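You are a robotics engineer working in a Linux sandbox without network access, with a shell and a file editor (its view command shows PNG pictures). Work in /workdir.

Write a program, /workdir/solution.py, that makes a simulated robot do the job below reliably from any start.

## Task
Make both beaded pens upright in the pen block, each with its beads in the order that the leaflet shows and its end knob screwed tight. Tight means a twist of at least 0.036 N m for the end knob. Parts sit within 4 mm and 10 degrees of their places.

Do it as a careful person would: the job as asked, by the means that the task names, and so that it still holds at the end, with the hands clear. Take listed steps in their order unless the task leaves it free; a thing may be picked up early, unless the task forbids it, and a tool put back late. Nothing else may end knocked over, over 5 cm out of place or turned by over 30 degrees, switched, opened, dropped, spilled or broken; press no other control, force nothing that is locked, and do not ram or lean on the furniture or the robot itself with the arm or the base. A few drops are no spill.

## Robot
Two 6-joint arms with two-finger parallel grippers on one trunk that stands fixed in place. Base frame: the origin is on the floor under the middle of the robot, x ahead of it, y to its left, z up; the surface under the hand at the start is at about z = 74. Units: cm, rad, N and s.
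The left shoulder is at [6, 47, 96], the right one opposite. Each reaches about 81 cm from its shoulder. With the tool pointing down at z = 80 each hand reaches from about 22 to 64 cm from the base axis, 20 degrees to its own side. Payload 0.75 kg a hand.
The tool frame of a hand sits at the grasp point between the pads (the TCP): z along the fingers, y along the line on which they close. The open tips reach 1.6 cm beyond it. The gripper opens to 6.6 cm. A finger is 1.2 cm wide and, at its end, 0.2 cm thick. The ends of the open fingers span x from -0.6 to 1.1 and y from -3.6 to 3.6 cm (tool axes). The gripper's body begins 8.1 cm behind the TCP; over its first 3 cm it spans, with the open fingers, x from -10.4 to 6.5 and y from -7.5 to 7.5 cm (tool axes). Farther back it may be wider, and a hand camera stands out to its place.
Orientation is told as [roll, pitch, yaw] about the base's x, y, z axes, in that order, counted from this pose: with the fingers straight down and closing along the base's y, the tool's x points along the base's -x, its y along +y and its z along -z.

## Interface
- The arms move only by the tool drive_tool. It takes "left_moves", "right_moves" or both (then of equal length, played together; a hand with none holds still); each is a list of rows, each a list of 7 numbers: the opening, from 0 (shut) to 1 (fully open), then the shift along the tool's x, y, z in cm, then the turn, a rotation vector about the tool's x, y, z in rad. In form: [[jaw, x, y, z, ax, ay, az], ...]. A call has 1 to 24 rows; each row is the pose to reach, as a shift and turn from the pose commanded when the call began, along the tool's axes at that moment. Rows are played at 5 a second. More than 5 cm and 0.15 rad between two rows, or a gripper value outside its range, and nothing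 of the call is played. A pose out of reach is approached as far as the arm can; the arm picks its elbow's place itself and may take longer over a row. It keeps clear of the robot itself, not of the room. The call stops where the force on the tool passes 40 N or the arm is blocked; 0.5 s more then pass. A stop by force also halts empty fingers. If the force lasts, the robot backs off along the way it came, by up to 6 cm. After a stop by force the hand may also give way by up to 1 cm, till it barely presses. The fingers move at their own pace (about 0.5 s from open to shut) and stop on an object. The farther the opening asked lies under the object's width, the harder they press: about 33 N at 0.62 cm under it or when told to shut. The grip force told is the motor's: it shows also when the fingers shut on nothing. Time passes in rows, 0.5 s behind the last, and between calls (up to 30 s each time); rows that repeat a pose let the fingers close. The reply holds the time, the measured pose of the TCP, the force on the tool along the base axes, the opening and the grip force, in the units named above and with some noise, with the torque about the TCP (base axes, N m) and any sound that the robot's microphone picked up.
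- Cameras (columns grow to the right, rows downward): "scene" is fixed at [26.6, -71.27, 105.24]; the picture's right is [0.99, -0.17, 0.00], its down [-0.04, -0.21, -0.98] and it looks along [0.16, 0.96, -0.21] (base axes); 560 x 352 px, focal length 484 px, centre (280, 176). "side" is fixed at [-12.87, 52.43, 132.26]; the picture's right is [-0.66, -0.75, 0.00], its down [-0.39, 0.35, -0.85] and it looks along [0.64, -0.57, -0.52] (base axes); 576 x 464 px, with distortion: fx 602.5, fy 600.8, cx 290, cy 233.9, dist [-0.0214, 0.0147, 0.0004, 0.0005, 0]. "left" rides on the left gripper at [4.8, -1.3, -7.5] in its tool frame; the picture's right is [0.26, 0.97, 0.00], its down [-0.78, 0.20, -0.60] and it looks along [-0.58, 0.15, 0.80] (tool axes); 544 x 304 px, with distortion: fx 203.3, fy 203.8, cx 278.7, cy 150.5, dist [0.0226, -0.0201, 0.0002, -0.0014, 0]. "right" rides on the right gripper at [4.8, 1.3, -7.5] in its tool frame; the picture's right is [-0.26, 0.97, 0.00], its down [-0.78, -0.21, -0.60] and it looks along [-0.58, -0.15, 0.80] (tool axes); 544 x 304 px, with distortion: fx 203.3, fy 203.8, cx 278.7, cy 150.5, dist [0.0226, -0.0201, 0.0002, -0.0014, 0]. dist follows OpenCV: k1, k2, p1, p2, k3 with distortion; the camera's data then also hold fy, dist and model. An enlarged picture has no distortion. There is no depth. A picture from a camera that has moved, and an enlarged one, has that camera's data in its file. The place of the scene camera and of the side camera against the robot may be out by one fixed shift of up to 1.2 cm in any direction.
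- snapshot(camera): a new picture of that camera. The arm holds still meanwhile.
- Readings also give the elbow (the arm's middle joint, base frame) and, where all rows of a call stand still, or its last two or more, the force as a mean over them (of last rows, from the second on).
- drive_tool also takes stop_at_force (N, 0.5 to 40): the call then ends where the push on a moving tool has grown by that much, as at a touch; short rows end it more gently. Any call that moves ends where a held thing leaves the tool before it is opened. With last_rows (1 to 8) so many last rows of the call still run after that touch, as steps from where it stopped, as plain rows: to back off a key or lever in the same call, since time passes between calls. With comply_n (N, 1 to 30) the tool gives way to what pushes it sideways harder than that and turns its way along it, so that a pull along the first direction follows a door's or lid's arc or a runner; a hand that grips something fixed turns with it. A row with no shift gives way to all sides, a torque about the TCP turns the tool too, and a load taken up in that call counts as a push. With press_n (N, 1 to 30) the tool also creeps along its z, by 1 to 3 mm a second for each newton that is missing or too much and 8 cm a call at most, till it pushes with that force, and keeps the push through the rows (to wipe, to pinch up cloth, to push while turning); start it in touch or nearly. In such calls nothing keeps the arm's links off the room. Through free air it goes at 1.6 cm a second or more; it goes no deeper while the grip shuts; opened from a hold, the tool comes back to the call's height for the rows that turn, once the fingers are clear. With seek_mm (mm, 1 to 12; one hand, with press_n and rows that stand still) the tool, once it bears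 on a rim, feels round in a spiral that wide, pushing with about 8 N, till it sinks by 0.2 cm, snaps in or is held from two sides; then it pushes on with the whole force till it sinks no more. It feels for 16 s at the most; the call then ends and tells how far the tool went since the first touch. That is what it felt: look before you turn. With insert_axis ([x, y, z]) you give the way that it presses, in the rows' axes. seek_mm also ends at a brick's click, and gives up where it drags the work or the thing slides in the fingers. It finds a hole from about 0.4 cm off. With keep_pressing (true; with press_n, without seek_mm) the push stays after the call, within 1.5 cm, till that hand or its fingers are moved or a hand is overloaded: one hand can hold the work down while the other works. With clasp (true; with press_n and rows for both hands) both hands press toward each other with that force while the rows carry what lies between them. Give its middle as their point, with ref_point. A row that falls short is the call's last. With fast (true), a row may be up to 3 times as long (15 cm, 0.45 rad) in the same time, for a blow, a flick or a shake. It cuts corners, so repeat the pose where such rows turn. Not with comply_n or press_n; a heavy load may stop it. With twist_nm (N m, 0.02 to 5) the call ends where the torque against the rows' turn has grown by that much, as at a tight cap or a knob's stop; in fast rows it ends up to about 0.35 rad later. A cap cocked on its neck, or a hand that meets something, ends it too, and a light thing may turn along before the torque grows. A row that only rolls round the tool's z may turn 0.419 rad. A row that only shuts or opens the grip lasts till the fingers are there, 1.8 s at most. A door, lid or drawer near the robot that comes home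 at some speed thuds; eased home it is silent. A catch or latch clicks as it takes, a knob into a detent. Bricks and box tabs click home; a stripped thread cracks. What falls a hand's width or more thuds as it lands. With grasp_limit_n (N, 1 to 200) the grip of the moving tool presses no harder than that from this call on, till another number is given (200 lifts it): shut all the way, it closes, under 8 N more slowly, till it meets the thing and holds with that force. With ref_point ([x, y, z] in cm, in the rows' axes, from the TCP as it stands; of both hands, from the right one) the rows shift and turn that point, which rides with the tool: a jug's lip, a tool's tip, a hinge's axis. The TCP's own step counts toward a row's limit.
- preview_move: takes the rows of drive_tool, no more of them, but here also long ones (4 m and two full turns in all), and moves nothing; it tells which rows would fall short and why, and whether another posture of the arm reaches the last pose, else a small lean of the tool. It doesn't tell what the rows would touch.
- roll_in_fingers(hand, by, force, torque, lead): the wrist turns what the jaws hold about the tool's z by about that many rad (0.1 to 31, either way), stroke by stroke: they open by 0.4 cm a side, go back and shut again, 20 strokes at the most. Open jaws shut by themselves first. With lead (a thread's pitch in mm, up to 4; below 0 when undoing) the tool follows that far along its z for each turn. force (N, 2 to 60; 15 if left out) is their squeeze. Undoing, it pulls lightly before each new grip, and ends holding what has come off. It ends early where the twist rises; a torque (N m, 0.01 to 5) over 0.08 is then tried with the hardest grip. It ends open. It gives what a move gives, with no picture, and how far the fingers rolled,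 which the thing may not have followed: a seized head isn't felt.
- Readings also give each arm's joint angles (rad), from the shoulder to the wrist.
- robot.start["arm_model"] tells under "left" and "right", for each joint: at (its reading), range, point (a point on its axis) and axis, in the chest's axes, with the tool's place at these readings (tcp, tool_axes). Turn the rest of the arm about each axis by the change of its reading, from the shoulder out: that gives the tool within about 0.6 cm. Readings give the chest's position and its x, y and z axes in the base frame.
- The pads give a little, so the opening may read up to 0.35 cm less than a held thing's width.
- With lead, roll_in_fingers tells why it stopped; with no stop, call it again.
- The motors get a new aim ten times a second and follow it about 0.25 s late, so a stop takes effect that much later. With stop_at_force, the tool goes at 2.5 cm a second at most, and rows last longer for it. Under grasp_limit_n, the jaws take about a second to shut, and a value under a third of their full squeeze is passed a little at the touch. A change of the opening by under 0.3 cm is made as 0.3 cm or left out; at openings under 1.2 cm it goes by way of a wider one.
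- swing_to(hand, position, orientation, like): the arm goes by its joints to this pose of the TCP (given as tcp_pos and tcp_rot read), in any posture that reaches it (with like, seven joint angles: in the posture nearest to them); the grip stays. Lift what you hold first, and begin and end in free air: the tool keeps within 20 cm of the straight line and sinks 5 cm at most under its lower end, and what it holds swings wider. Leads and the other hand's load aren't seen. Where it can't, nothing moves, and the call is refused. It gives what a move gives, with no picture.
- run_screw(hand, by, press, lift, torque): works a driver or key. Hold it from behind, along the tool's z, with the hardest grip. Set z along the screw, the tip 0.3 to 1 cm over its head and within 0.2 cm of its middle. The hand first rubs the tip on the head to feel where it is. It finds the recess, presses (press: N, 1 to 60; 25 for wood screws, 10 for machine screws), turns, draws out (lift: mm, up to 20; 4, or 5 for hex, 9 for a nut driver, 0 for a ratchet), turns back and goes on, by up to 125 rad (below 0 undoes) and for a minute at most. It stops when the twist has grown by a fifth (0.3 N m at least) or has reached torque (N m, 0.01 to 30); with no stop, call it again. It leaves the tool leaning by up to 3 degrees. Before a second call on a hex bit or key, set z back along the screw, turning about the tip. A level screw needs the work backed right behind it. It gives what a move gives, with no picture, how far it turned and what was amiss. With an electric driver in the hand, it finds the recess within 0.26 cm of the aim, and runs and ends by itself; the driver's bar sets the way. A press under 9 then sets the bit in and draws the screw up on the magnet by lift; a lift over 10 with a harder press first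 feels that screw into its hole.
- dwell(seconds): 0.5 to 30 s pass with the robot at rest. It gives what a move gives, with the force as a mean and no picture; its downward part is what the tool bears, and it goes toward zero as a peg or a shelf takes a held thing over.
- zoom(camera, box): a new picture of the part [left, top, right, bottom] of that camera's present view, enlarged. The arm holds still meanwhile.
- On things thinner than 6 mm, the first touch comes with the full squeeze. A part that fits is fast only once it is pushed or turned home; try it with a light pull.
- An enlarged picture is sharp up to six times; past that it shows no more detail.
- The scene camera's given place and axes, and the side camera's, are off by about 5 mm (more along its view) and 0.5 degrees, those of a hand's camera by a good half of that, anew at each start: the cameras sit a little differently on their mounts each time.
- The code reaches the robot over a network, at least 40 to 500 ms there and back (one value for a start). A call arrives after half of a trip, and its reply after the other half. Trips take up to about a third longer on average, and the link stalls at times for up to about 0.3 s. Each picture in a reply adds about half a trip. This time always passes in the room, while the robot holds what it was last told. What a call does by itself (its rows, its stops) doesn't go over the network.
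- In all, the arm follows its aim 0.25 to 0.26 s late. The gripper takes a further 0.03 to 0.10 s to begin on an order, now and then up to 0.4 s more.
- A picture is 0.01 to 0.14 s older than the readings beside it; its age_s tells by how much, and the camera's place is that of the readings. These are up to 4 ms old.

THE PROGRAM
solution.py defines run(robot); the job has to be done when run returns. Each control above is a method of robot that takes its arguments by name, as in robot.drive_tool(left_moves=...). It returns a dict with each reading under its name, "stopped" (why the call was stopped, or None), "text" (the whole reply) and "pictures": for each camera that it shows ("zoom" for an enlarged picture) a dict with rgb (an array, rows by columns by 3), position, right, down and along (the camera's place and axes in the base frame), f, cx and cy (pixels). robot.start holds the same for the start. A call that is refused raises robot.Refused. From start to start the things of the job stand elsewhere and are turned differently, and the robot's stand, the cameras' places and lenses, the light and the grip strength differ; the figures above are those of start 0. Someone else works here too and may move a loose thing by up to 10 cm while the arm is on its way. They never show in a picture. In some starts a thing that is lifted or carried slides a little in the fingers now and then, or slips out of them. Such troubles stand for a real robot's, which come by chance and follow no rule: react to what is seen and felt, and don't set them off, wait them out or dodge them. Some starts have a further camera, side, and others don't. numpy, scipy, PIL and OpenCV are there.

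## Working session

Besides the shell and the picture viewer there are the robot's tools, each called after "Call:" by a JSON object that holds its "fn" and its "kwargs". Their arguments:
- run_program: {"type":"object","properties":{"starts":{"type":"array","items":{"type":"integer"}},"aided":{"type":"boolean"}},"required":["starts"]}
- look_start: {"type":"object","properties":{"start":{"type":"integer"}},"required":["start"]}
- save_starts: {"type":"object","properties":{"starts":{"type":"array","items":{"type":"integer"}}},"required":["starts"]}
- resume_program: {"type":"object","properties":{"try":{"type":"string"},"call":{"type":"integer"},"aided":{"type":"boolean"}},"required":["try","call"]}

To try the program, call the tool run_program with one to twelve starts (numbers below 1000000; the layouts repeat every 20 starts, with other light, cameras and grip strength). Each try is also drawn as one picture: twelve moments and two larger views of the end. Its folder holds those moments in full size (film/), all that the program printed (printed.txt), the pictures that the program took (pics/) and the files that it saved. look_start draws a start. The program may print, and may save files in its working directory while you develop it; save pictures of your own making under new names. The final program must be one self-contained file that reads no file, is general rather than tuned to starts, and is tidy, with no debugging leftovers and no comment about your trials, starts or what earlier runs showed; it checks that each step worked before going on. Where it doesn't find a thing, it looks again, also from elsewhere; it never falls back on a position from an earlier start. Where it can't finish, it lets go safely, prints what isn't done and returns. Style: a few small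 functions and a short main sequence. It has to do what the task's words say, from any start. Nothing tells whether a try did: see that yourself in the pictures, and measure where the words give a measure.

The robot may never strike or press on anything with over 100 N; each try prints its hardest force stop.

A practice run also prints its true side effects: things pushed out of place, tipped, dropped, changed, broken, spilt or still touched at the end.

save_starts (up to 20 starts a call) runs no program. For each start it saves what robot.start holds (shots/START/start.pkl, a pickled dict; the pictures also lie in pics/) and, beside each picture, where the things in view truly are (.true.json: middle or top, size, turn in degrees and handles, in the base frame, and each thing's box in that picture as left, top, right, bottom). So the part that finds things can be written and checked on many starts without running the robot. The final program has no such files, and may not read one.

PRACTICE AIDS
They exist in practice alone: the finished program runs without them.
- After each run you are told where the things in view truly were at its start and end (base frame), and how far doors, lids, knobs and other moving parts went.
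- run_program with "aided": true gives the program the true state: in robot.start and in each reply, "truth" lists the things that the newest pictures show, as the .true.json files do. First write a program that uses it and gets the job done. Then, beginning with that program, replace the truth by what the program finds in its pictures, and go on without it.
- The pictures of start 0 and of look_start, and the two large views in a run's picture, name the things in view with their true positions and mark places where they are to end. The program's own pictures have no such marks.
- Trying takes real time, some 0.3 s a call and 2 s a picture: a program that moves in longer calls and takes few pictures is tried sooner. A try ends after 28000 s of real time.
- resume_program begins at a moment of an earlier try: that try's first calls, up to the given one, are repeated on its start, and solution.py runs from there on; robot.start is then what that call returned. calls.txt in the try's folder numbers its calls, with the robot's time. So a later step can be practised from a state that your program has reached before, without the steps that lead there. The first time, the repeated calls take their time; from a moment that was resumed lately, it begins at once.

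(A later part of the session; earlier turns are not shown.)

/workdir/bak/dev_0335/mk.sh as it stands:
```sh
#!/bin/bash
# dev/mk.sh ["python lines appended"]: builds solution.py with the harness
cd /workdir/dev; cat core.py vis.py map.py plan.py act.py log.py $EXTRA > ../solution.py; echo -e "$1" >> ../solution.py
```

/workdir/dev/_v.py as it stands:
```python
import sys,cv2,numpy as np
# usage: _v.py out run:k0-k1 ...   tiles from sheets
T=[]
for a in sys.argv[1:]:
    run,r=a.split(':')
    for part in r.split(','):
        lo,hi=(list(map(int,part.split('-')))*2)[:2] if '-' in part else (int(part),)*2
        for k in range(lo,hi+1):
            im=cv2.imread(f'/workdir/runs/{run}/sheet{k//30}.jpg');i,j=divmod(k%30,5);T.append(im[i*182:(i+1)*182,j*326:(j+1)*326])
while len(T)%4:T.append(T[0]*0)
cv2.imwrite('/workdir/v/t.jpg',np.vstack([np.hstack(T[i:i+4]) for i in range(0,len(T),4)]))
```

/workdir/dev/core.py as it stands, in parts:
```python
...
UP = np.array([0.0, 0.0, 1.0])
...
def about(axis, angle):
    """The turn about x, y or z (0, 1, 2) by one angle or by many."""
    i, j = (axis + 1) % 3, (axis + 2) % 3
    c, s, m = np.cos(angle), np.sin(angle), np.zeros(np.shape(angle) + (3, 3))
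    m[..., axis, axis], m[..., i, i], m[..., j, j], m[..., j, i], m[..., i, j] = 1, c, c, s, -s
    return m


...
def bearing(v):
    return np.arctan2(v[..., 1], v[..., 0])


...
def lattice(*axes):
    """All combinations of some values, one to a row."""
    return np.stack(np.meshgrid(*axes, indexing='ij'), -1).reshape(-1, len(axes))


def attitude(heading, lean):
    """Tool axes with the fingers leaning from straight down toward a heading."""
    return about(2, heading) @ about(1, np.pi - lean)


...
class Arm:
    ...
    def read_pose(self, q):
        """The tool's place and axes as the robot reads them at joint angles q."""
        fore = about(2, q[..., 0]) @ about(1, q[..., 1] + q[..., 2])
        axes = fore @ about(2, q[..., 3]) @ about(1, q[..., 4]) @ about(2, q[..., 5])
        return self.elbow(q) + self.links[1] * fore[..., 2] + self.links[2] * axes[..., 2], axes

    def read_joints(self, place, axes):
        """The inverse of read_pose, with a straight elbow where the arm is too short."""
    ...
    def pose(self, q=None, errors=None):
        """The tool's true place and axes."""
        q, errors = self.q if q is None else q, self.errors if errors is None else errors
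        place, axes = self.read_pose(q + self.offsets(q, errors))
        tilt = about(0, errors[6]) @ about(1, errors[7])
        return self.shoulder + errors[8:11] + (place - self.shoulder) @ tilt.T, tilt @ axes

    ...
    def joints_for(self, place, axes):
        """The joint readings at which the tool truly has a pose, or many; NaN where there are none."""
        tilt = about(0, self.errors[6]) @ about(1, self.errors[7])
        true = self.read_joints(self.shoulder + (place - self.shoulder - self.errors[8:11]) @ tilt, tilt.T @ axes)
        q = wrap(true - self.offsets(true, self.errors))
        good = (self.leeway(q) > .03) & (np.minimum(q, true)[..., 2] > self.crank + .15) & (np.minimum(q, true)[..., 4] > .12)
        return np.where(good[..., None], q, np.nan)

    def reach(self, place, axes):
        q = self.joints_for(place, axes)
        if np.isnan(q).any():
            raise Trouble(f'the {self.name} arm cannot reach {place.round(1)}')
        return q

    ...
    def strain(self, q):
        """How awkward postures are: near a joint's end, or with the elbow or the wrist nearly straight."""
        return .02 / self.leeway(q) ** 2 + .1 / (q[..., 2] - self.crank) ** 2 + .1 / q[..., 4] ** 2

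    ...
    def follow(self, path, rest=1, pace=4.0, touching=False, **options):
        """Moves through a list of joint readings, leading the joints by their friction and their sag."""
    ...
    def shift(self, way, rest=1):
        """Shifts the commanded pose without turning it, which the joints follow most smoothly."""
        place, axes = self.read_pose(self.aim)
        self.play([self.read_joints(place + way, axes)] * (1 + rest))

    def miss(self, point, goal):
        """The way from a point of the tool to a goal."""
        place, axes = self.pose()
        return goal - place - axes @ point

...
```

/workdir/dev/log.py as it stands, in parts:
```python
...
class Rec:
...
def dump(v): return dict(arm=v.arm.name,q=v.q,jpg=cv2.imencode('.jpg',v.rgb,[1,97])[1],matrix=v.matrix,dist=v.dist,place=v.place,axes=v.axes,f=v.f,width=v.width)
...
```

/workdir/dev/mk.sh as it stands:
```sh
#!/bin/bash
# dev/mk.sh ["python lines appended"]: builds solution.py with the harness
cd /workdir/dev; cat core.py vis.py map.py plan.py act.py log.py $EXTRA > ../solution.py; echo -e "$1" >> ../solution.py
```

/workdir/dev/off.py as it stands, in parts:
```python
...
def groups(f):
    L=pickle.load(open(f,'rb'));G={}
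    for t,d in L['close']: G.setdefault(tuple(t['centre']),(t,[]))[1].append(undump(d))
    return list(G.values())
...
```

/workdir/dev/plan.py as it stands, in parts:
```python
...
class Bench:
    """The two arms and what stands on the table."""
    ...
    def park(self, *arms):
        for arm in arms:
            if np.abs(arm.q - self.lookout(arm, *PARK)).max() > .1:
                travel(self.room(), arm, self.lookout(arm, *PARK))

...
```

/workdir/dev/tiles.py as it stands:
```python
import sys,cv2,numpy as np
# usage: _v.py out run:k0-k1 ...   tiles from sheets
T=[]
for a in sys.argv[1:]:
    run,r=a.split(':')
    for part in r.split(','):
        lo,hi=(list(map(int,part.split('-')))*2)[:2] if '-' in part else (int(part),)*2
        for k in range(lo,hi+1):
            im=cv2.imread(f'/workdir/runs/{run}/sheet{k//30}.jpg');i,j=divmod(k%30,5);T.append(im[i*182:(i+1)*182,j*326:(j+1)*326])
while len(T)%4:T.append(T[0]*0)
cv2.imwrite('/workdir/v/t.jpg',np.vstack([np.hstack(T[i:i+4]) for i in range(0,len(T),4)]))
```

View /workdir/v/t.jpg

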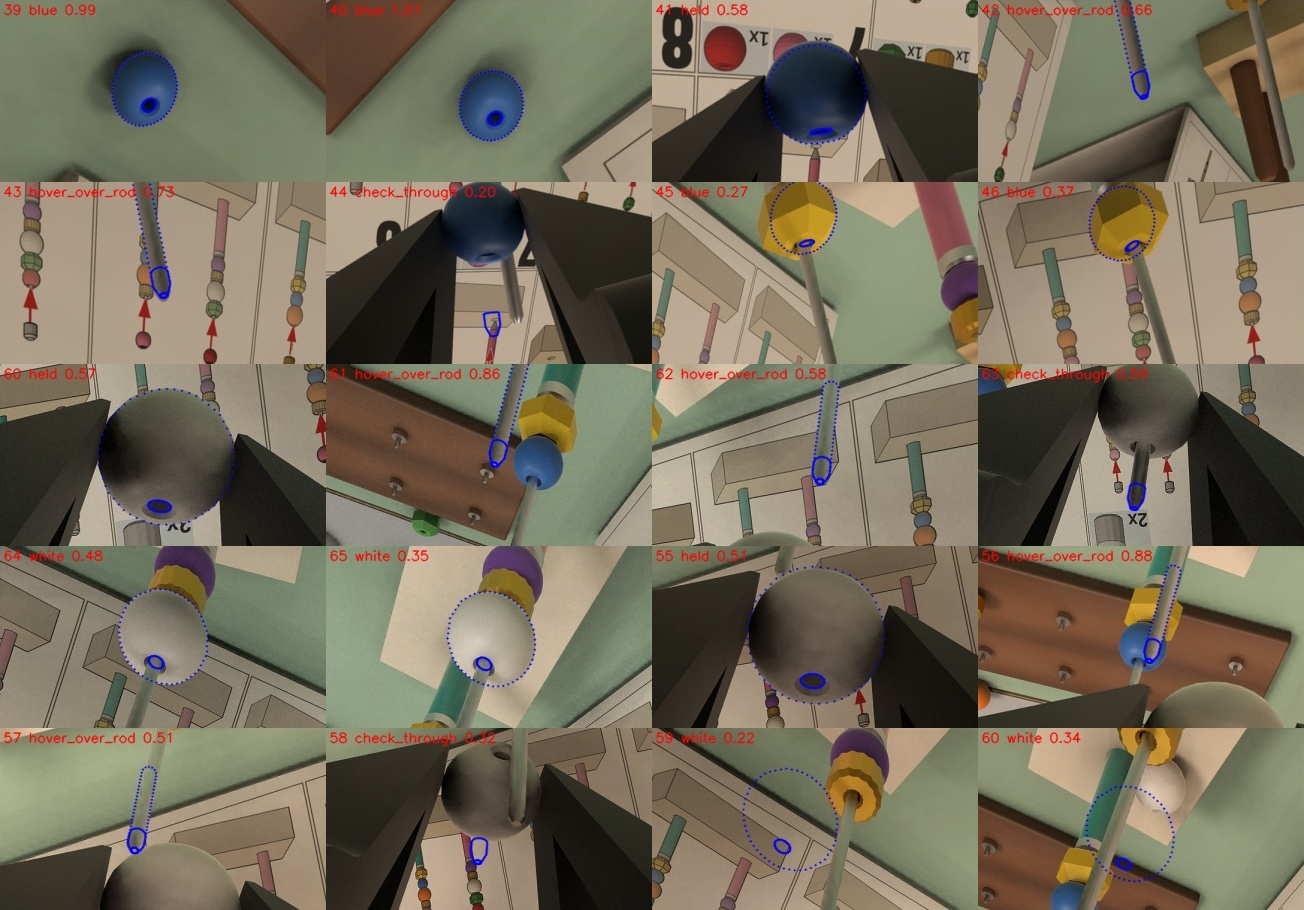

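```bash
cd /workdir; cat > dev/an7.py <<'EOF'
import re,sys,glob,numpy as np
for f in sorted(sum([glob.glob(f'/workdir/runs/{p}/log.txt') for p in sys.argv[1:]],[])):
    L=open(f).read().split('\n');print(f.split('/')[-2])
    for i,l in enumerate(L):
        if 'sunk' in l and ' bead' in l and 'hover' in L[i-1]:
            S=[list(map(float,s.split())) for s in l.split(' n ')[1].split(' ',1)[1].split('|')[:-1]]
            e=list(map(float,re.search(r'end \[(.*?)\]',l).group(1).split()));S=np.array([s[:3] for s in S]+[e])
            k=np.argmax(S[:,2]<6.5) if (S[:,2]<6.5).any() else len(S)
            if 0<k<len(S): t=(S[k-1,2]-6.5)/(S[k-1,2]-S[k,2]);c=S[k-1]+(S[k]-S[k-1])*t
            else: c=S[np.argmax(S[:,2]<8)]
            hold=re.search(r'hold \[(.*?)\] was \[(.*?)\] turned (\S+)',L[i-2]);lean=re.search(r'(\w) \[.*lean (\S+)',L[i+2])
            thr=re.search(r'sc \[(.*?)\]',L[i+1]) if 'through' in L[i+1] else None
            print('  ',l.split()[2][0],l.split()[3].ljust(7),'%4.1f %4.1f |%.1f|'%(c[0],c[1],np.hypot(*c[:2])),'x',hold.group(1).split()[0],'turn',hold.group(3),'rod',re.search(r'\[(.*?)\]',L[i-1]).group(1).split()[:3],lean.groups() if lean else '','thr',thr and thr.group(1),'FAIL' if 'RECOVER' in L[i+3] else '')
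EOF
dev/py dev/an7.py '042_*' | tr -d "'"
```

```text
042_start0
   T purple   2.1 -0.3 |2.1| x 0.49 turn 3.1 rod [54.12, 8.71, 90.94] (d, 0.50) thr 0.47 FAIL
042_start13
   T purple  -0.3  0.3 |0.4| x 0.34 turn 3.1 rod [39.53, 5.58, 90.87] (d, 0.51) thr 0.56 
   F yellow   0.9  1.4 |1.7| x 0.27 turn 2.4 rod [47.5, 4.42, 90.82]  thr None 
   T yellow  -0.2  0.3 |0.4| x 0.29 turn 0.5 rod [47.44, 4.38, 90.78] (d, 0.65) thr 0.37 
   T gold    -0.1 -0.6 |0.6| x 0.16 turn 0.7 rod [39.56, 5.64, 90.88] (d, 0.46) thr 0.6 
   T blue    -0.2  0.2 |0.3| x 0.46 turn 3.4 rod [47.42, 4.3, 90.91] (d, 0.66) thr 0.49 
   T white    0.2  0.4 |0.4| x 0.43 turn 2.3 rod [39.57, 5.68, 90.89] (d, 0.49) thr 0.57 
   T orange   0.2 -0.7 |0.7| x 0.34 turn 4.4 rod [47.42, 4.33, 90.88] (d, 0.68) thr 0.39 
   F green    0.8  0.2 |0.8| x 0.17 turn 2.4 rod [39.56, 5.69, 90.9]  thr None 
   F green    0.9  1.2 |1.5| x 0.17 turn 0.5 rod [39.5, 5.26, 90.88]  thr None 
   F green    1.0 -0.6 |1.2| x 0.18 turn 0.4 rod [39.54, 5.22, 90.9]  thr None 
   T green   -0.4 -0.5 |0.6| x 0.46 turn 0.4 rod [39.32, 5.18, 90.88] (d, 0.45) thr 0.54 
   T gold    -0.4  0.3 |0.5| x 0.37 turn 2.0 rod [47.41, 4.33, 90.9] (d, 0.62) thr 0.58 
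   T red     -0.6 -0.6 |0.8| x 0.25 turn 1.9 rod [39.35, 5.17, 90.88] (d, 0.30) thr 0.49 
   T pink    -0.1 -0.1 |0.2| x 0.38 turn 3.5 rod [47.44, 4.31, 90.89] (d, 0.66) thr 0.5 
042_start15
   T purple  -0.2  0.1 |0.2| x 0.43 turn 4.0 rod [57.76, -2.65, 90.96] (d, 0.83) thr 0.31 
   T yellow  -0.3  0.6 |0.7| x 0.19 turn 1.2 rod [50.78, -7.75, 90.84] (d, 0.47) thr 0.6 
   T gold     1.0 -0.9 |1.4| x 0.45 turn 0.8 rod [57.76, -2.63, 90.87] (d, 0.74) thr 0.37 
   T blue     0.4  0.1 |0.4| x 0.27 turn 1.4 rod [50.8, -7.74, 90.91] (d, 0.47) thr 0.6 
   T white   -0.2 -0.0 |0.2| x 0.47 turn 4.9 rod [57.23, -2.49, 90.93] (d, 0.69) thr 0.37 
   T orange  -0.5  0.8 |0.9| x 0.29 turn 2.9 rod [50.74, -7.76, 90.94] (d, 0.50) thr 0.6 
   T green   -1.5  0.9 |1.7| x 0.31 turn 4.2 rod [57., -2.55, 90.88] (d, 0.68) thr 0.51 
   T gold    -0.4  0.8 |0.9| x 0.28 turn 1.0 rod [50.75, -7.82, 90.95] (d, 0.45) thr 0.46 
   T red     -0.6  1.1 |1.3| x 0.35 turn 4.1 rod [56.89, -2.55, 90.89] (d, 0.67) thr 0.48 
   T pink    -0.4 -0.2 |0.4| x 0.35 turn 1.5 rod [50.63, -7.92, 90.88] (d, 0.48) thr 0.51 
042_start18
   F purple   2.6 -0.6 |2.7| x 0.34 turn 1.3 rod [52.27, 8.1, 90.81]  thr None 
   T purple   1.4 -0.5 |1.4| x 0.37 turn 0.7 rod [52.48, 7.34, 90.83] (d, 0.52) thr 0.57 
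   F yellow   0.1  1.6 |1.6| x 0.28 turn 3.3 rod [50.92, 0.96, 90.91]  thr None 
   T yellow  -0.6  0.4 |0.7| x 0.3 turn 0.9 rod [50.81, 0.99, 90.88] (d, 0.68) thr 0.51 
   T gold     1.9  0.5 |2.0| x 0.3 turn 0.8 rod [52.95, 7.41, 90.83] (d, 0.75) thr 0.4 
   T blue     0.8  1.0 |1.3| x 0.23 turn 4.4 rod [50.93, 0.95, 90.91] (d, 0.68) thr 0.52 
   T white    2.0 -2.8 |3.4| x 0.27 turn 1.9 rod [51.72, 7.65, 90.85] (d, 0.34) thr 0.32 FAIL
042_start2
   T purple   0.3 -0.9 |1.0| x 0.41 turn 2.3 rod [56.65, 7.79, 90.92] (d, 0.47) thr 0.49 
   T yellow   0.1 -0.2 |0.2| x 0.49 turn 3.1 rod [58.11, -0.07, 90.92] (d, 0.81) thr 0.38 
   T gold     1.3  0.1 |1.3| x 0.39 turn 1.1 rod [56.56, 7.77, 90.94] (d, 0.88) thr 0.27 
   T blue    -0.2  0.2 |0.3| x 0.27 turn 6.2 rod [58.2, -0.16, 90.9] (d, 0.83) thr 0.2 FAIL
   T blue     0.9  1.7 |1.9| x 0.3 turn 0.2 rod [58.68, 0.61, 90.91] (d, 0.74) thr 0.27 
   T white   -0.4  0.2 |0.4| x 0.28 turn 2.1 rod [56.63, 7.8, 90.92] (d, 0.48) thr 0.59 FAIL
042_start9
   T purple   0.4  0.2 |0.4| x 0.27 turn 3.1 rod [48.66, -3.16, 90.89] (d, 0.66) thr 0.45 
   T yellow  -0.5  0.4 |0.6| x 0.35 turn 3.0 rod [56.36, -5.54, 90.88] (d, 0.66) thr 0.36 
   T gold    -0.3 -0.4 |0.5| x 0.4 turn 1.9 rod [48.63, -3.27, 90.91] (d, 0.47) thr 0.6 
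   T blue    -0.5  1.1 |1.2| x 0.37 turn 3.5 rod [56.57, -5.01, 90.88] (d, 0.67) thr 0.38 
   T white    0.2  0.8 |0.8| x 0.29 turn 2.2 rod [48.65, -3.25, 90.88] (d, 0.48) thr 0.6 
   T orange   0.5 -0.1 |0.5| x 0.2 turn 4.2 rod [56.37, -4.93, 90.9] (d, 0.68) thr 0.37 
   T green   -0.7  0.3 |0.8| x 0.52 turn 1.5 rod [48.65, -3.23, 90.85] (d, 0.45) thr 0.58 
   T gold    -1.1  0.9 |1.4| x 0.3 turn 2.3 rod [56.45, -4.98, 90.89] (d, 0.65) thr 0.59 
   T red     -0.4  0.7 |0.8| x 0.37 turn 1.2 rod [48.65, -3.23, 90.89] (d, 0.47) thr 0.5 
   T pink    -0.4  0.8 |0.8| x 0.23 turn 4.5 rod [56.51, -4.99, 90.86] (d, 0.66) thr 0.48 
```

```bash
cd /workdir; cat dev/x_servo.py; cat dev/an6.py; ls runs | tail -22; ls runs/039*/ runs/038*/ runs/037*
```

```text
def shift(arm,v,rows=2):
    p,A=arm.read_pose(arm.aim);arm.play([arm.read_joints(p+v,A)]*rows)
def run(robot):
    robot=ROBOT[0]=Rec(robot);B=Bench(robot);D=[];rng=np.random.default_rng(int(abs(robot.start['left_tcp_pos'][0])*100))
    arm=B.arms[0];B.park(B.arms[1]);point=np.array([.3,0,1.2])
    for trial in range(24):
        var=trial%4
        while True:
            goal=np.array([rng.uniform(34,58),rng.uniform(-8,16),94]);lean=rng.choice([0,.3,.45,.6]);R=attitude(bearing(goal-arm.shoulder)+rng.uniform(-.5,.5),lean)
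            q=arm.joints_for(goal+2*UP-R@point,R);q0=arm.joints_for(goal+[*rng.uniform(-6,6,2),6]-R@point,attitude(bearing(goal-arm.shoulder)+rng.uniform(-1,1),lean+.2))
            if np.isfinite(q[0]+q0[0]) and arm.strain(q)<1: break
        arm.follow([q0],touching=True);sag=arm.sag.copy();arm.follow([q],rest=3);arm.sag=sag+.4*(arm.sag-sag)
        Z=about(2,arm.q[0]);T=[];where=lambda:(arm.pose()[0]+arm.pose()[1]@point-goal)@Z
        T.append(where());arm.follow([arm.reach(goal+1.4*UP-R@point,R)],touching=True)
        for k in range(30):
            e=where();T.append(e);h=e[2]
            if h<-.25: break
            down=np.clip(.35*h,.1,.5) if var!=2 else np.clip(.5*h,.2,.6)
            v=np.array([-.8*e[0],-.8*e[1],-down])
            if var==3: v[:2]=-np.clip(1.5*e[:2],-np.abs(e[:2])-.03,np.abs(e[:2])+.03)
            if var in(1,2) and abs(e[1])>.04:
                r=norm((goal-arm.shoulder)[:2]);lag=(arm.aim-arm.q+arm.sag)[0]*r;s=-np.sign(e[1])
                v[1]+=s*max(0,.1-s*lag)
            shift(arm,Z@v)
        shift(arm,-.6*UP);T.append(where())
        D.append(dict(var=var,T=np.array(T),q=arm.q,lean=lean,sag=arm.sag.copy()))
    pickle.dump(D,open('servo.pkl','wb'))
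import pickle,sys,glob,numpy as np
np.set_printoptions(linewidth=250,formatter={'float':lambda x:'%4.1f'%x})
D=[d for f in glob.glob(f'/workdir/runs/{sys.argv[1]}_*/servo.pkl') for d in pickle.load(open(f,'rb'))]
for var in sorted({d['var'] for d in D}):
    L=[d for d in D if d['var']==var];at=lambda d,z:[np.interp(-z,np.maximum.accumulate(-d['T'][1:,2]),d['T'][1:,k])*10 for k in (0,1)]
    E=np.array([at(d,0) for d in L]);print('var',var,'calls %.1f'%np.mean([len(d['T']) for d in L]),'rms',np.sqrt((E**2).mean(0)).round(2).tolist(),'mean',E.mean(0).round(2).tolist(),'sorted',np.sort(np.hypot(*E.T)))
for k in sys.argv[2:]:
    d=D[int(k)];print(d['var'],d['lean'],d['q']);print(d['T'].T*10)
031_start8
032_start0
033_start0
033_start5
033_start8
034_start0
035_start0
036_start0
036_start5
037_start0
038_start0
038_start5
038_start8
039_start5
040_start5
041_start5
042_start0
042_start13
042_start15
042_start18
042_start2
042_start9
runs/037_start0:
calls.txt
film
film.png
log.txt
noise.pkl
pics
printed.txt
solution.py

runs/038_start0/:
calls.txt
film
film.png
log.txt
pics
printed.txt
servo.pkl
solution.py

runs/038_start5/:
calls.txt
film
film.png
log.txt
pics
printed.txt
servo.pkl
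solution.py

runs/038_start8/:
calls.txt
film
film.png
log.txt
pics
printed.txt
servo.pkl
solution.py

runs/039_start5/:
calls.txt
ck_26.pkl
film
film.png
keep.pkl
log.txt
pics
printed.txt
sheet0.jpg
solution.py
```

```bash
cd /workdir; awk '$1>=493 && $1<=590' runs/042_start9/log.txt | cut -c1-220; echo; awk '$1>=573' runs/042_start13/log.txt | grep -v "^  *File\|\^\|~" | cut -c1-200 | head -60
```

```text
 493   #85 seat [56.47 -5.04 89.62] moved [ 0.04  0.08 -0.15] tilt 0 sc [0.47] filled 0.84
 493 == 26 t=911 close pink pen
 493   holder right [40.    8.   84.27]
 498   #86 knob [42.36  2.88 74.65] moved [-0.03 -0.    0.13] tilt 1 sc [0.42 0.88] body [0.21 0.25]
 505   sunk True None n 4 2.3 -0.5 16.1 -1.3 | 3.6 -2.1 13.0 -0.4 | 2.6 -0.8 6.7 -0.7 | 1.5 0.3 3.2 -0.7 | end [-0.49  1.14  0.07] f -1.4
 506   grip l [42.12  3.05 75.68] lean 0.01 w 1.16 F [-1.4  2.1  2.1]
 507   picked knob [0.21 0.   1.04]
 519   grip r [48.46 -4.04 81.22] lean 1.35 w 1.06 F [-4.4 -4.3  4.4]
 520   #88 fit [48.66 -3.23 82.68] moved [-0.01  0.04 -0.09] tilt 0 sc [0.65 0.59]
 521   #90 held hold [-1.7   0.01  0.42] was [-1.6   0.    0.49] turned 0.9 sc 0.86 w 1.06
 524   #91 held hold [-1.69  0.01  0.43] was [-1.7   0.01  0.42] turned 0.0 sc 0.8 w 1.06
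 529   #92 held hold [ 0.24 -0.06  1.05] was [0.21 0.   1.04] turned 1.4 sc 0.37 w 1.16
 529   #93 hover_over_rod [39.99  8.22 92.15] moved [-0.   -0.01 -0.03] tilt 1 sc [0.6  0.58]
 529    pen tilt [-0.02  0.04]
 537   sunk True knob n 7 -0.4 -1.1 9.8 -5.9 | 0.4 -1.2 7.1 -4.2 | 0.6 -0.9 3.7 -3.6 | 0.6 -0.7 1.4 -3.2 | end [ 0.16 -0.04 -0.31] f -1.9
 539   pull [0.89 0.24 8.59] [40.11  8.93 93.14] [39.71  8.12 83.52]
 540   grip l [40.11  8.93 93.14] lean 0.07 w 1.16 F [ 1.9 -1.7  1.6]
 541   stays False [39.99  9.04 96.  ] 1.16 [40.17  7.85 83.56]
 542   grip l [40.    9.02 96.05] lean 0.07 w 1.16 F [ 1.8 -2.6 -3.9]
 548   #95 held hold [ 0.26 -0.06  1.04] was [ 0.24 -0.06  1.05] turned 0.3 sc 0.41 w 1.16
 548   #96 hover_over_rod [40.12  8.02 91.56] moved [-0.    0.01 -0.02] tilt 2 sc [0.55 0.87]
 548    pen tilt [-0.01  0.03]
 555   sunk True knob n 6 0.4 -2.0 5.4 -2.1 | 0.2 -1.8 3.5 -1.4 | -0.1 -1.7 2.6 -0.0 | -0.2 -1.4 1.5 -0.0 | end [-0.31 -1.39  0.74] f 1.3
 557   pull [0.37 0.38 8.67] [40.09  8.47 92.59] [40.02  7.74 82.9 ]
 558   grip l [40.08  8.48 92.58] lean 0.04 w 1.16 F [ 4.7 -6.1  4.7]
 559   stays False [39.94  8.72 94.14] 1.16 [40.07  8.19 84.39]
 560   grip l [39.94  8.72 94.22] lean 0.02 w 1.16 F [  3.6  -2.6 -13.8]
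 561 STOP stopped in row 3 (left hand): the held thing left the tool; the commanded pose is now the measured one
 561   
 561 RECOVER <run_path>.Stopped: the left arm stopped: stopped in row 3 (left hand): the held thing left the tool; the commanded pose is now the measured one
 570   #98 find_hole [48.65 -3.24 77.83] moved [-0.03  0.04  0.01] tilt 0 sc [0.88 0.91]
 571   #100 held hold [-1.67  0.09  0.35] was [-1.48  0.02  0.47] turned 1.4 sc 0.88 w 1.06
 573   #101 held hold [-1.69  0.11  0.35] was [-1.67  0.09  0.35] turned 0.1 sc 0.85 w 1.06
 584   sunk True pink pen n 10 1.0 0.8 14.8 -0.7 | 0.6 0.6 10.1 -0.1 | -0.4 0.1 4.3 -0.4 | -0.3 -0.2 2.6 0.6 | end [-0.22  0.25  1.17] f 0.1
 584   release pink pen [48.65 -3.27 82.74] r [48.59 -3.99 81.18] lean 1.34 w 1.06 F [-7.8 -5.4  6.5]
 587   #102 check_standing [48.8  -3.41 82.76] moved [ 0.16 -0.18 -0.01] tilt 2 sc [0.81]
 587   holder right [40.    8.   84.28]

 573   #103 seat [47.5   4.06 89.65] moved [ 0.   -0.   -0.15] tilt 1 sc [0.52] filled 0.93
 573 == 26 t=961 close pink pen
 573   holder right None
 578   #104 knob [32.32 -0.59 74.65] moved [ 0.03 -0.07  0.  ] tilt 0 sc [0.46 0.82] body [0.18 0.19]
 584   sunk True None n 3 1.4 2.0 13.6 -0.8 | 0.9 2.6 6.7 -1.0 | 0.5 1.9 2.5 -0.8 | end [0.08 0.47 0.65] f -0.4
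 585   grip l [32.32 -0.74 76.06] lean 0.01 w 1.22 F [-1.9  3.1  2.2]
 586   picked knob [0.01 0.   1.41]
 600   grip r [38.94  5.08 81.46] lean 1.25 w 1.07 F [-2.1 -5.6  4.6]
 600   #106 fit [39.47  5.4  82.7 ] moved [-0.04 -0.15 -0.01] tilt 2 sc [0.75 0.66]
 601   #108 held hold [-1.45  0.02  0.11] was [-1.37  0.    0.19] turned 1.0 sc 0.82 w 1.07
 606   #109 held hold [-0.05  0.02  1.36] was [0.01 0.   1.41] turned 1.3 sc 0.55 w 1.22
 606   #110 hover_over_rod [39.31  5.39 90.88] moved [ 0.6  -0.33 -0.06] tilt 1 sc [0.71 0.86]
 606    pen tilt [-0.01 -0.01]
 612   sunk False knob n 5 1.3 -1.5 17.6 -0.6 | -0.3 0.2 7.3 -2.8 | 0.2 -0.1 5.9 -1.6 | 0.8 -0.2 4.0 1.2 | end [ 1.3  -0.68  3.81] f 2.7
 614   pull [0.03 0.   8.39] [39.41  5.34 92.44] [39.44  5.51 82.69]
 615   grip l [39.37  5.39 92.46] lean 0.02 w 1.2 F [-7.7 10.  -0.3]
 616 STOP stopped in row 5 (left hand): the held thing left the tool; the commanded pose is now the measured one
 617   stays True [39.47  5.38 95.52] 0.0 [39.44  5.6  82.82]
 623   #112 end [39.38  5.49 91.48] moved [0.11 0.03 0.02] tilt 1 sc [0.74 1.07] pen tilt [-0.01 -0.01]
 628   sunk True None n 4 -0.9 -0.4 17.6 -0.9 | -0.2 -0.7 12.2 -0.5 | -0.7 -0.4 5.1 -0.9 | -1.0 -0.1 2.6 -1.1 | end [-0.8  -0.53  0.9 ] f -0.1
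 630   grip l [39.39  5.51 92.3 ] lean 0.02 w 1.2 F [ 2.7 -4.8  4.9]
 632   roll False q5 2.69 [-0.04  0.07  8.09] w 1.2 M 0.04 -0.02
 637   grip l [39.37  5.58 92.48] lean 0.02 w 1.22 F [-7.2  9.6  0.2]
 639   roll False q5 2.70 [-0.    0.06  8.32] w 1.22 M 0.02 0.0
 643   grip l [39.37  5.56 92.24] lean 0.02 w 1.22 F [ 1.5 -3.   1.2]
 645   roll False q5 2.69 [-0.01  0.05  8.05] w 1.22 M 0.0 0.05
 649   grip l [39.39  5.5  92.33] lean 0.02 w 1.22 F [-5.   7.5 -0.1]
 651   roll False q5 2.69 [0.03 0.07 8.09] w 1.22 M 0.02 0.02
 656   grip l [39.41  5.54 92.39] lean 0.02 w 1.2 F [-0.3  1.1  0.4]
 658   roll False q5 2.70 [0.06 0.09 8.23] w 1.17 M -0.01 0.03
 662   grip l [39.42  5.48 92.34] lean 0.02 w 1.17 F [-2.3  3.4  0.7]
 664   roll False q5 2.69 [0.06 0.05 8.08] w 1.17 M 0.05 0.02
 668   grip l [39.36  5.47 92.4 ] lean 0.02 w 1.17 F [-9.1 11.9  0. ]
 669 STOP stopped in row 7 (left hand): the held thing left the tool; the commanded pose is now the measured one
 669   roll None q5 -0.14 [-0.47  0.45  8.2 ] w 0.0 M 0.01 0.0
 669 RECOVER <run_path>.Stopped: the left arm stopped: stopped in row 7 (left hand): the held thing left the tool; the commanded pose is now the measured one
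 672   release pink pen [39.65  5.46 82.85] r [39.16  5.1  81.49] lean 1.26 w 1.07 F [-0.7 -0.8 -0.7]
 675   #114 check_standing [39.51  5.33 82.76] moved [-0.14 -0.12 -0.08] tilt 3 sc [0.96]
 675   holder right None
 685   grip r [39.06  5.15 81.32] lean 1.25 w 1.04 F [-2.3 -6.6  3.6]
 685   #115 fit [39.74  5.47 82.66] moved [ 0.1   0.01 -0.19] tilt 3 sc [0.78 0.77]
 686   #117 held hold [-1.6  -0.02  0.16] was [-1.49  0.    0.26] turned 1.9 sc 0.88 w 1.04
 691   #118 end [39.7   5.63 91.02] moved [ 0.09  0.18 -0.42] tilt 1 sc [0.69 1.06] pen tilt [ 0.01 -0.  ]
 697   sunk True None n 5 0.1 0.1 11.0 -4.2 | 0.4 -0.3 7.3 -3.2 | -0.0 0.3 2.2 -4.6 | 0.2 0.1 1.7 -3.8 | end [ 0.42 -0.23  0.8 ] f -0.8
 698   grip l [39.7   5.63 92.29] lean 0.01 w 1.22 F [-2.5  3.2  1.8]
 699 STOP stopped in row 7 (left hand): the held thing left the tool; the commanded pose is now the measured one
 699   roll None q5 -0.26 [-0.77  0.2   8.53] w 0.0 M -0.04 0.04
 699 RECOVER <run_path>.Stopped: the left arm stopped: stopped in row 7 (left hand): the held thing left the tool; the commanded pose is now the measured one
 702   release pink pen [39.78  5.58 82.35] r [39.23  5.16 81.28] lean 1.25 w 1.04 F [-0.5 -0.7  0.1]
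 705   #120 check_standing [39.56  5.59 82.78] moved [-0.21  0.01  0.43] tilt 3 sc [0.98]
 705   holder right None
 715   grip r [39.21  5.36 81.41] lean 1.25 w 1.07 F [-2.4 -5.4  3.5]
 715   #121 fit [39.79  5.77 82.68] moved [0.01 0.19 0.33] tilt 3 sc [0.85 0.77]
 716   #123 held hold [-1.5   0.02  0.23] was [-1.43  0.    0.28] turned 0.5 sc 0.84 w 1.07
 721   #124 end [40.11  6.16 90.95] moved [ 0.09  0.13 -0.46] tilt 2 sc [0.56 0.97] pen tilt [0.04 0.04]
 728   sunk True None n 6 -0.1 0.5 4.4 -9.4 | 0.2 0.1 3.9 -6.8 | 0.4 -0.2 3.1 -6.8 | 0.6 -0.5 2.6 -6.4 | end [-0.39  0.5  -0.75] f -6.4
 729   grip l [40.13  6.3  91.96] lean 0.06 w 1.22 F [ 6.3 -7.3  0. ]
 731 STOP stopped in row 6 (left hand): the held thing left the tool; the commanded pose is now the measured one
 731   roll None q5 2.30 [0.53 0.31 8.41] w 0.0 M -0.01 -0.01
 731 RECOVER <run_path>.Stopped: the left arm stopped: stopped in row 6 (left hand): the held thing left the tool; the commanded pose is now the measured one
```

```bash
cd /workdir; dev/py dev/tiles.py 042_start9:86-97 042_start13:104-105,109-113,66-68; dev/py dev/an6.py 038
```

```text
var 0 calls 13.3 rms [0.61, 0.38] mean [-0.03, 0.17] sorted [ 0.1  0.2  0.2  0.3  0.4  0.4  0.5  0.5  0.5  0.6  0.6  0.6  0.7  0.8  0.8  1.2  1.3  1.4]
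var 1 calls 13.4 rms [0.53, 0.64] mean [-0.18, -0.02] sorted [ 0.3  0.3  0.3  0.5  0.5  0.5  0.5  0.5  0.5  0.6  0.7  0.7  0.8  1.0  1.0  1.2  1.5  1.6]
var 2 calls 9.4 rms [0.41, 0.51] mean [0.17, -0.1] sorted [ 0.2  0.3  0.3  0.3  0.3  0.4  0.4  0.4  0.4  0.5  0.6  0.6  0.6  0.7  0.8  1.0  1.1  1.5]
var 3 calls 12.3 rms [0.56, 0.57] mean [-0.24, 0.22] sorted [ 0.3  0.4  0.4  0.4  0.5  0.5  0.6  0.6  0.8  0.8  0.8  0.8  0.9  1.0  1.1  1.1  1.2  1.3]
```

View /workdir/v/t.jpg

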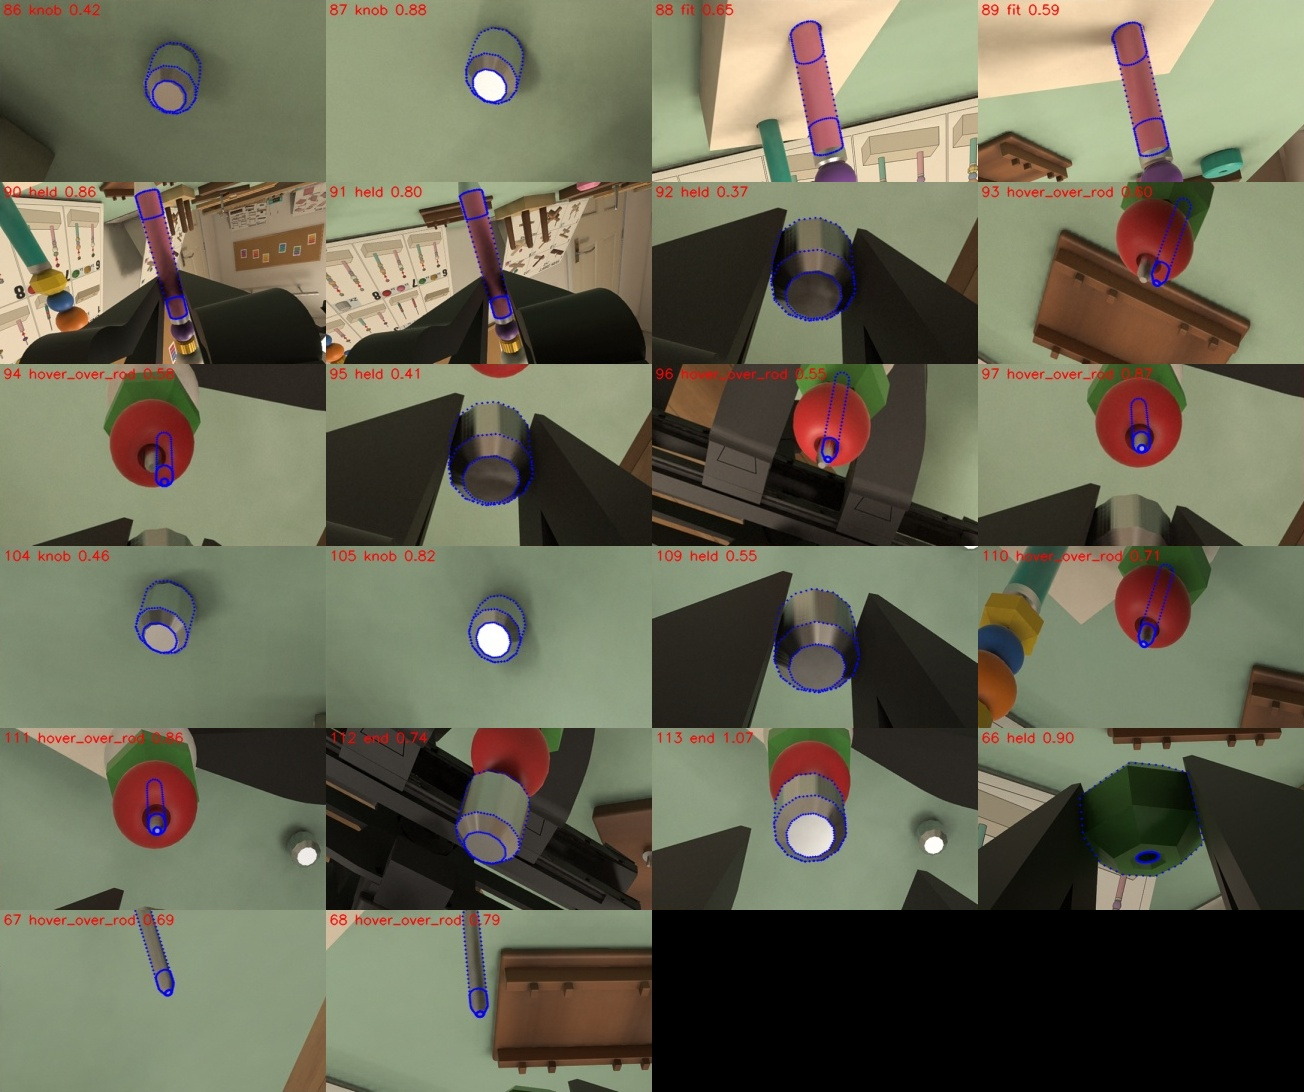

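```bash
cd /workdir; cat > dev/x_servo.py <<'EOF'

def learn(arm,before,gain):
    lag,moved=arm.q-arm.aim,arm.q-before
    stuck=np.clip(arm.sag,lag-arm.PLAY,lag+arm.PLAY)
    arm.sag+=np.where(np.abs(moved)>.0012,gain*(lag+np.sign(moved)*arm.PLAY-arm.sag),stuck-arm.sag)
def nudge(arm,point,goal):
    place,axes=arm.read_pose(arm.aim);miss=arm.miss(point,goal);before=arm.q
    ways=lattice(np.linspace(-.6,.6,25),np.linspace(-.6,.6,25),np.linspace(-.4,.4,5))
    aims=arm.read_joints(place+miss+ways,axes)
    doubt=np.random.default_rng(0).standard_normal((3,1,6))*.2*arm.PLAY
    mid=aims+arm.sag+np.vstack([doubt,-doubt])
    p,A=arm.pose(np.clip(arm.q,mid-arm.PLAY,mid+arm.PLAY))
    cost=(((p+A@point-goal)*[1,1,.3])**2).sum(2).mean(0)+.003*(ways**2).sum(1)
    arm.play([aims[cost.argmin()]]*2);learn(arm,before,.7)
def run(robot):
    robot=ROBOT[0]=Rec(robot);B=Bench(robot);D=[];rng=np.random.default_rng(int(abs(robot.start['left_tcp_pos'][0])*100))
    k=int(rng.integers(2));arm=B.arms[k];B.park(B.arms[1-k]);point=np.array([.3,0,1.2]);Q=[]
    play=arm.play
    def spy(*a,**k):
        play(*a,**k);Q.append((arm.aim.copy(),arm.q.copy(),arm.sag.copy()))
    arm.play=spy
    for trial in range(26):
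        var=trial%2
        while True:
            goal=np.array([rng.uniform(38,58),arm.side*rng.uniform(-8,12),94]);lean=rng.choice([0,.3,.45,.6,.75]);R=attitude(bearing(goal-arm.shoulder)+rng.uniform(-.5,.5),lean)
            q=arm.joints_for(goal+[*rng.uniform(-.6,.6,2),2]-R@point,R);q0=arm.joints_for(goal+[*rng.uniform(-6,6,2),6]-R@point,attitude(bearing(goal-arm.shoulder)+rng.uniform(-1,1),lean+.2))
            if np.isfinite(q[0]+q0[0]) and arm.strain(q)<1.5: break
        arm.follow([q0],touching=True);arm.follow([q],rest=3)
        Z=about(2,arm.q[0]);T=[];where=lambda:(arm.pose()[0]+arm.pose()[1]@point-goal)@Z
        T.append(where());arm.follow([arm.reach(goal+1.3*UP-R@point,R)],pace=1);n=len(Q)
        for k in range(30):
            e=where();T.append(e);h=e[2]
            if h<-.25: break
            down=np.clip(.5*h,.2,.5)
            if var==0: arm.shift(Z@np.array([-.7*e[0],-.7*e[1],-down]))
            else: nudge(arm,point,goal+(h-down)*UP)
        D.append(dict(var=var,T=np.array(T),q=arm.q,lean=lean,sag=arm.sag.copy(),Q=np.array(Q[n-1:]),arm=arm.name))
    pickle.dump(D,open('servo.pkl','wb'))
EOF
EXTRA=x_servo.py dev/mk.sh
```

```text
(no output)
```

Call:
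{"fn": "run_program", "kwargs": {"starts": [0,18,13,2]}}

```text
start 0: the program ran to its end; ended at 319 s after 238 calls; force stops 0; side effects: none; picture: runs/043_start0/film.png
truly, at the start (base frame, cm): pen block middle [53.7, 4.7, 75.9], turned 89.0 degrees; round bead middle [42.9, -4.3, 74.7], turned -89.0 degrees; spacer bead middle [38.3, -11.9, 75.8], turned -93.0 degrees; large bead middle [41.1, 8.9, 75.0], turned 41.0 degrees; faceted bead middle [52.2, -8.2, 74.9], turned 163.0 degrees; round bead middle [58.3, -4.9, 74.7], turned -77.0 degrees; pen blank middle [37.4, 23.5, 76.2], turned -84.0 degrees; faceted bead middle [57.0, -14.8, 74.7], turned 14.0 degrees; round bead middle [44.7, -18.4, 75.6], turned 156.0 degrees; large bead middle [35.8, 11.9, 75.0], turned -59.0 degrees; spacer bead middle [48.3, -12.3, 75.8], turned -93.0 degrees; round bead middle [36.7, 5.2, 74.7], turned -139.0 degrees; pen blank middle [38.0, 18.0, 76.2], turned -84.0 degrees; end knob middle [54.0, 16.0, 74.7], turned 14.0 degrees; end knob middle [45.9, 9.1, 74.7], turned -143.0 degrees; spindle knob middle [40.9, 36.5, 75.1], turned -90.0 degrees
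truly, at the end (base frame, cm): pen block middle [53.7, 4.7, 75.9], turned 89.0 degrees; round bead middle [42.9, -4.3, 74.7], turned -89.0 degrees; spacer bead middle [38.3, -11.9, 75.8], turned -93.0 degrees; large bead middle [41.1, 8.9, 75.0], turned 41.0 degrees; faceted bead middle [52.2, -8.2, 74.9], turned 163.0 degrees; round bead middle [58.3, -4.9, 74.7], turned -77.0 degrees; pen blank middle [37.4, 23.5, 76.2], turned -84.0 degrees; faceted bead middle [57.0, -14.8, 74.7], turned 14.0 degrees; round bead middle [44.7, -18.4, 75.6], turned 156.0 degrees; large bead middle [35.8, 11.9, 75.0], turned -59.0 degrees; spacer bead middle [48.3, -12.3, 75.8], turned -93.0 degrees; round bead middle [36.7, 5.2, 74.7], turned -139.0 degrees; pen blank middle [38.0, 18.0, 76.2], turned -84.0 degrees; end knob middle [54.0, 16.0, 74.7], turned 14.0 degrees; end knob middle [45.9, 9.1, 74.7], turned -143.0 degrees; bead board middle [43.2, -14.7, 74.9], turned -93.0 degrees

start 18: the program ran to its end; ended at 377 s after 244 calls; force stops 0; side effects: none; picture: runs/043_start18/film.png
truly, at the start (base frame, cm): pen block middle [51.8, 4.1, 75.9], turned 88.0 degrees; round bead middle [44.3, 9.5, 74.7], turned -127.0 degrees; spacer bead middle [40.9, -12.4, 75.8], turned -90.0 degrees; large bead middle [54.2, 15.4, 75.0], turned 75.0 degrees; faceted bead middle [36.7, -7.0, 74.7], turned 126.0 degrees; round bead middle [42.0, -7.3, 74.7], turned 113.0 degrees; pen blank middle [44.7, 28.1, 76.2], turned -77.0 degrees; faceted bead middle [57.6, -6.5, 74.7], turned -93.0 degrees; round bead middle [29.9, -22.3, 74.7], turned 42.0 degrees; large bead middle [39.6, -23.4, 75.0], turned 92.0 degrees; spacer bead middle [50.9, -12.4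, 75.8], turned -90.0 degrees; round bead middle [63.2, -22.0, 74.7], turned 10.0 degrees; pen blank middle [45.9, 22.6, 76.2], turned -77.0 degrees; end knob middle [29.1, 4.2, 74.7], turned 162.0 degrees; end knob middle [39.2, 7.5, 74.7], turned -97.0 degrees; yarn peg middle [53.6, 36.7, 79.2], turned -90.0 degrees
truly, at the end (base frame, cm): pen block middle [51.8, 4.1, 75.9], turned 88.0 degrees; round bead middle [44.3, 9.5, 74.7], turned -127.0 degrees; spacer bead middle [40.9, -12.4, 75.8], turned -90.0 degrees; large bead middle [54.2, 15.4, 75.0], turned 75.0 degrees; faceted bead middle [36.7, -7.0, 74.7], turned 126.0 degrees; round bead middle [42.0, -7.3, 74.7], turned 113.0 degrees; pen blank middle [44.7, 28.1, 76.2], turned -77.0 degrees; faceted bead middle [57.6, -6.5, 74.7], turned -93.0 degrees; round bead middle [29.9, -22.3, 74.7], turned 42.0 degrees; large bead middle [39.6, -23.4, 75.0], turned 92.0 degrees; spacer bead middle [50.9, -12.4, 75.8], turned -90.0 degrees; round bead middle [63.2, -22.0, 74.7], turned 10.0 degrees; pen blank middle [45.9, 22.6, 76.2], turned -77.0 degrees; end knob middle [29.1, 4.2, 74.7], turned 162.0 degrees; end knob middle [39.2, 7.5, 74.7], turned -97.0 degrees; pen rest middle [48.4, 26.1, 75.0], turned -77.0 degrees

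start 13: the program ran to its end; ended at 362 s after 263 calls; force stops 0; side effects: none; picture: runs/043_start13/film.png
truly, at the start (base frame, cm): pen block middle [43.6, 4.4, 75.9], turned 170.0 degrees; round bead middle [30.4, -16.3, 74.7], turned -46.0 degrees; spacer bead middle [40.9, -12.4, 75.8], turned -90.0 degrees; large bead middle [43.7, -7.0, 75.0], turned 117.0 degrees; faceted bead middle [32.2, -12.6, 74.7], turned 144.0 degrees; round bead middle [59.2, -18.9, 74.8], turned 57.0 degrees; pen blank middle [46.0, 21.7, 76.2], turned -57.0 degrees; faceted bead middle [58.1, -7.3, 74.7], turned 4.0 degrees; round bead middle [50.2, -4.9, 74.7], turned 2.0 degrees; large bead middle [43.8, -18.7, 75.9], turned -54.0 degrees; spacer bead middle [50.9, -12.4, 75.8], turned -90.0 degrees; round bead middle [52.8, -21.8, 74.7], turned 106.0 degrees; pen blank middle [49.0, 16.9, 76.2], turned -57.0 degrees; end knob middle [30.7, 9.4, 74.7], turned 94.0 degrees; end knob middle [32.4, -1.0, 74.7], turned 47.0 degrees; bead board middle [45.9, -15.0, 74.9], turned -90.0 degrees
truly, at the end (base frame, cm): pen block middle [43.6, 4.4, 75.9], turned 170.0 degrees; round bead middle [30.4, -16.3, 74.7], turned -46.0 degrees; spacer bead middle [40.9, -12.4, 75.8], turned -90.0 degrees; large bead middle [43.7, -7.0, 75.0], turned 117.0 degrees; faceted bead middle [32.2, -12.6, 74.7], turned 144.0 degrees; round bead middle [59.2, -18.9, 74.8], turned 57.0 degrees; pen blank middle [46.0, 21.7, 76.2], turned -57.0 degrees; faceted bead middle [58.1, -7.3, 74.7], turned 4.0 degrees; round bead middle [50.2, -4.9, 74.7], turned 2.0 degrees; large bead middle [43.8, -18.7, 75.9], turned -54.0 degrees; spacer bead middle [50.9, -12.4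, 75.8], turned -90.0 degrees; round bead middle [52.8, -21.8, 74.7], turned 106.0 degrees; pen blank middle [49.0, 16.9, 76.2], turned -57.0 degrees; end knob middle [30.7, 9.4, 74.7], turned 94.0 degrees; end knob middle [32.4, -1.0, 74.7], turned 47.0 degrees; bead board middle [45.9, -15.0, 74.9], turned -90.0 degrees

start 2: the program ran to its end; ended at 363 s after 256 calls; force stops 0; side effects: none; picture: runs/043_start2/film.png
truly, at the start (base frame, cm): pen block middle [56.5, 3.9, 75.9], turned 102.0 degrees; round bead middle [56.4, -12.6, 74.7], turned -101.0 degrees; spacer bead middle [40.9, -17.4, 75.8], turned -90.0 degrees; large bead middle [31.9, -16.3, 75.0], turned -21.0 degrees; faceted bead middle [53.1, -26.9, 74.7], turned 128.0 degrees; round bead middle [42.9, 3.2, 74.7], turned 156.0 degrees; pen blank middle [36.0, 18.9, 76.2], turned -104.0 degrees; faceted bead middle [47.6, -8.3, 74.7], turned 13.0 degrees; round bead middle [61.0, -21.8, 74.7], turned 127.0 degrees; large bead middle [41.3, -10.5, 75.0], turned 71.0 degrees; spacer bead middle [50.9, -17.4, 75.8], turned -90.0 degrees; round bead middle [31.0, -27.0, 74.7], turned 79.0 degrees; pen blank middle [34.6, 13.5, 76.2], turned -104.0 degrees; end knob middle [31.1, 0.5, 74.7], turned -120.0 degrees; end knob middle [48.5, -1.2, 74.7], turned -89.0 degrees; pen rest middle [38.4, 15.5, 75.0], turned -104.0 degrees
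truly, at the end (base frame, cm): pen block middle [56.5, 3.9, 75.9], turned 102.0 degrees; round bead middle [56.4, -12.6, 74.7], turned -101.0 degrees; spacer bead middle [40.9, -17.4, 75.8], turned -90.0 degrees; large bead middle [31.9, -16.3, 75.0], turned -21.0 degrees; faceted bead middle [53.1, -26.9, 74.7], turned 128.0 degrees; round bead middle [42.9, 3.2, 74.7], turned 156.0 degrees; pen blank middle [36.0, 18.9, 76.2], turned -104.0 degrees; faceted bead middle [47.6, -8.3, 74.7], turned 13.0 degrees; round bead middle [61.0, -21.8, 74.7], turned 127.0 degrees; large bead middle [41.3, -10.5, 75.0], turned 71.0 degrees; spacer bead middle [50.9, -17.4, 75.8], turned -90.0 degrees; round bead middle [31.0, -27.0, 74.7], turned 79.0 degrees; pen blank middle [34.6, 13.5, 76.2], turned -104.0 degrees; end knob middle [31.1, 0.5, 74.7], turned -120.0 degrees; end knob middle [48.5, -1.2, 74.7], turned -89.0 degrees; pen rest middle [38.4, 15.5, 75.0], turned -104.0 degrees
```

```bash
cd /workdir; dev/py dev/an6.py 043
```

```text
var 0 calls 8.9 rms [0.47, 0.66] mean [0.18, 0.01] sorted [ 0.1  0.2  0.2  0.3  0.3  0.3  0.3  0.3  0.3  0.4  0.4  0.4  0.4  0.4  0.4  0.5  0.5  0.5  0.5  0.5  0.5  0.5  0.6  0.6  0.6  0.7  0.7  0.7  0.8  0.8  0.8  0.8  0.8  0.8  0.8  0.9  0.9  0.9  0.9  0.9  0.9  1.0  1.1  1.1  1.1  1.2  1.2  1.3  1.3
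  1.6  1.7  1.7]
var 1 calls 8.2 rms [0.34, 0.42] mean [-0.08, -0.07] sorted [ 0.1  0.1  0.1  0.1  0.2  0.2  0.2  0.2  0.2  0.2  0.2  0.2  0.2  0.2  0.3  0.3  0.3  0.3  0.3  0.3  0.4  0.4  0.4  0.4  0.4  0.4  0.4  0.4  0.4  0.5  0.5  0.5  0.5  0.5  0.5  0.5  0.5  0.6  0.6  0.6  0.6  0.6  0.7  0.7  0.7  0.7  0.8  0.9  1.1
  1.2  1.3  1.3]
```

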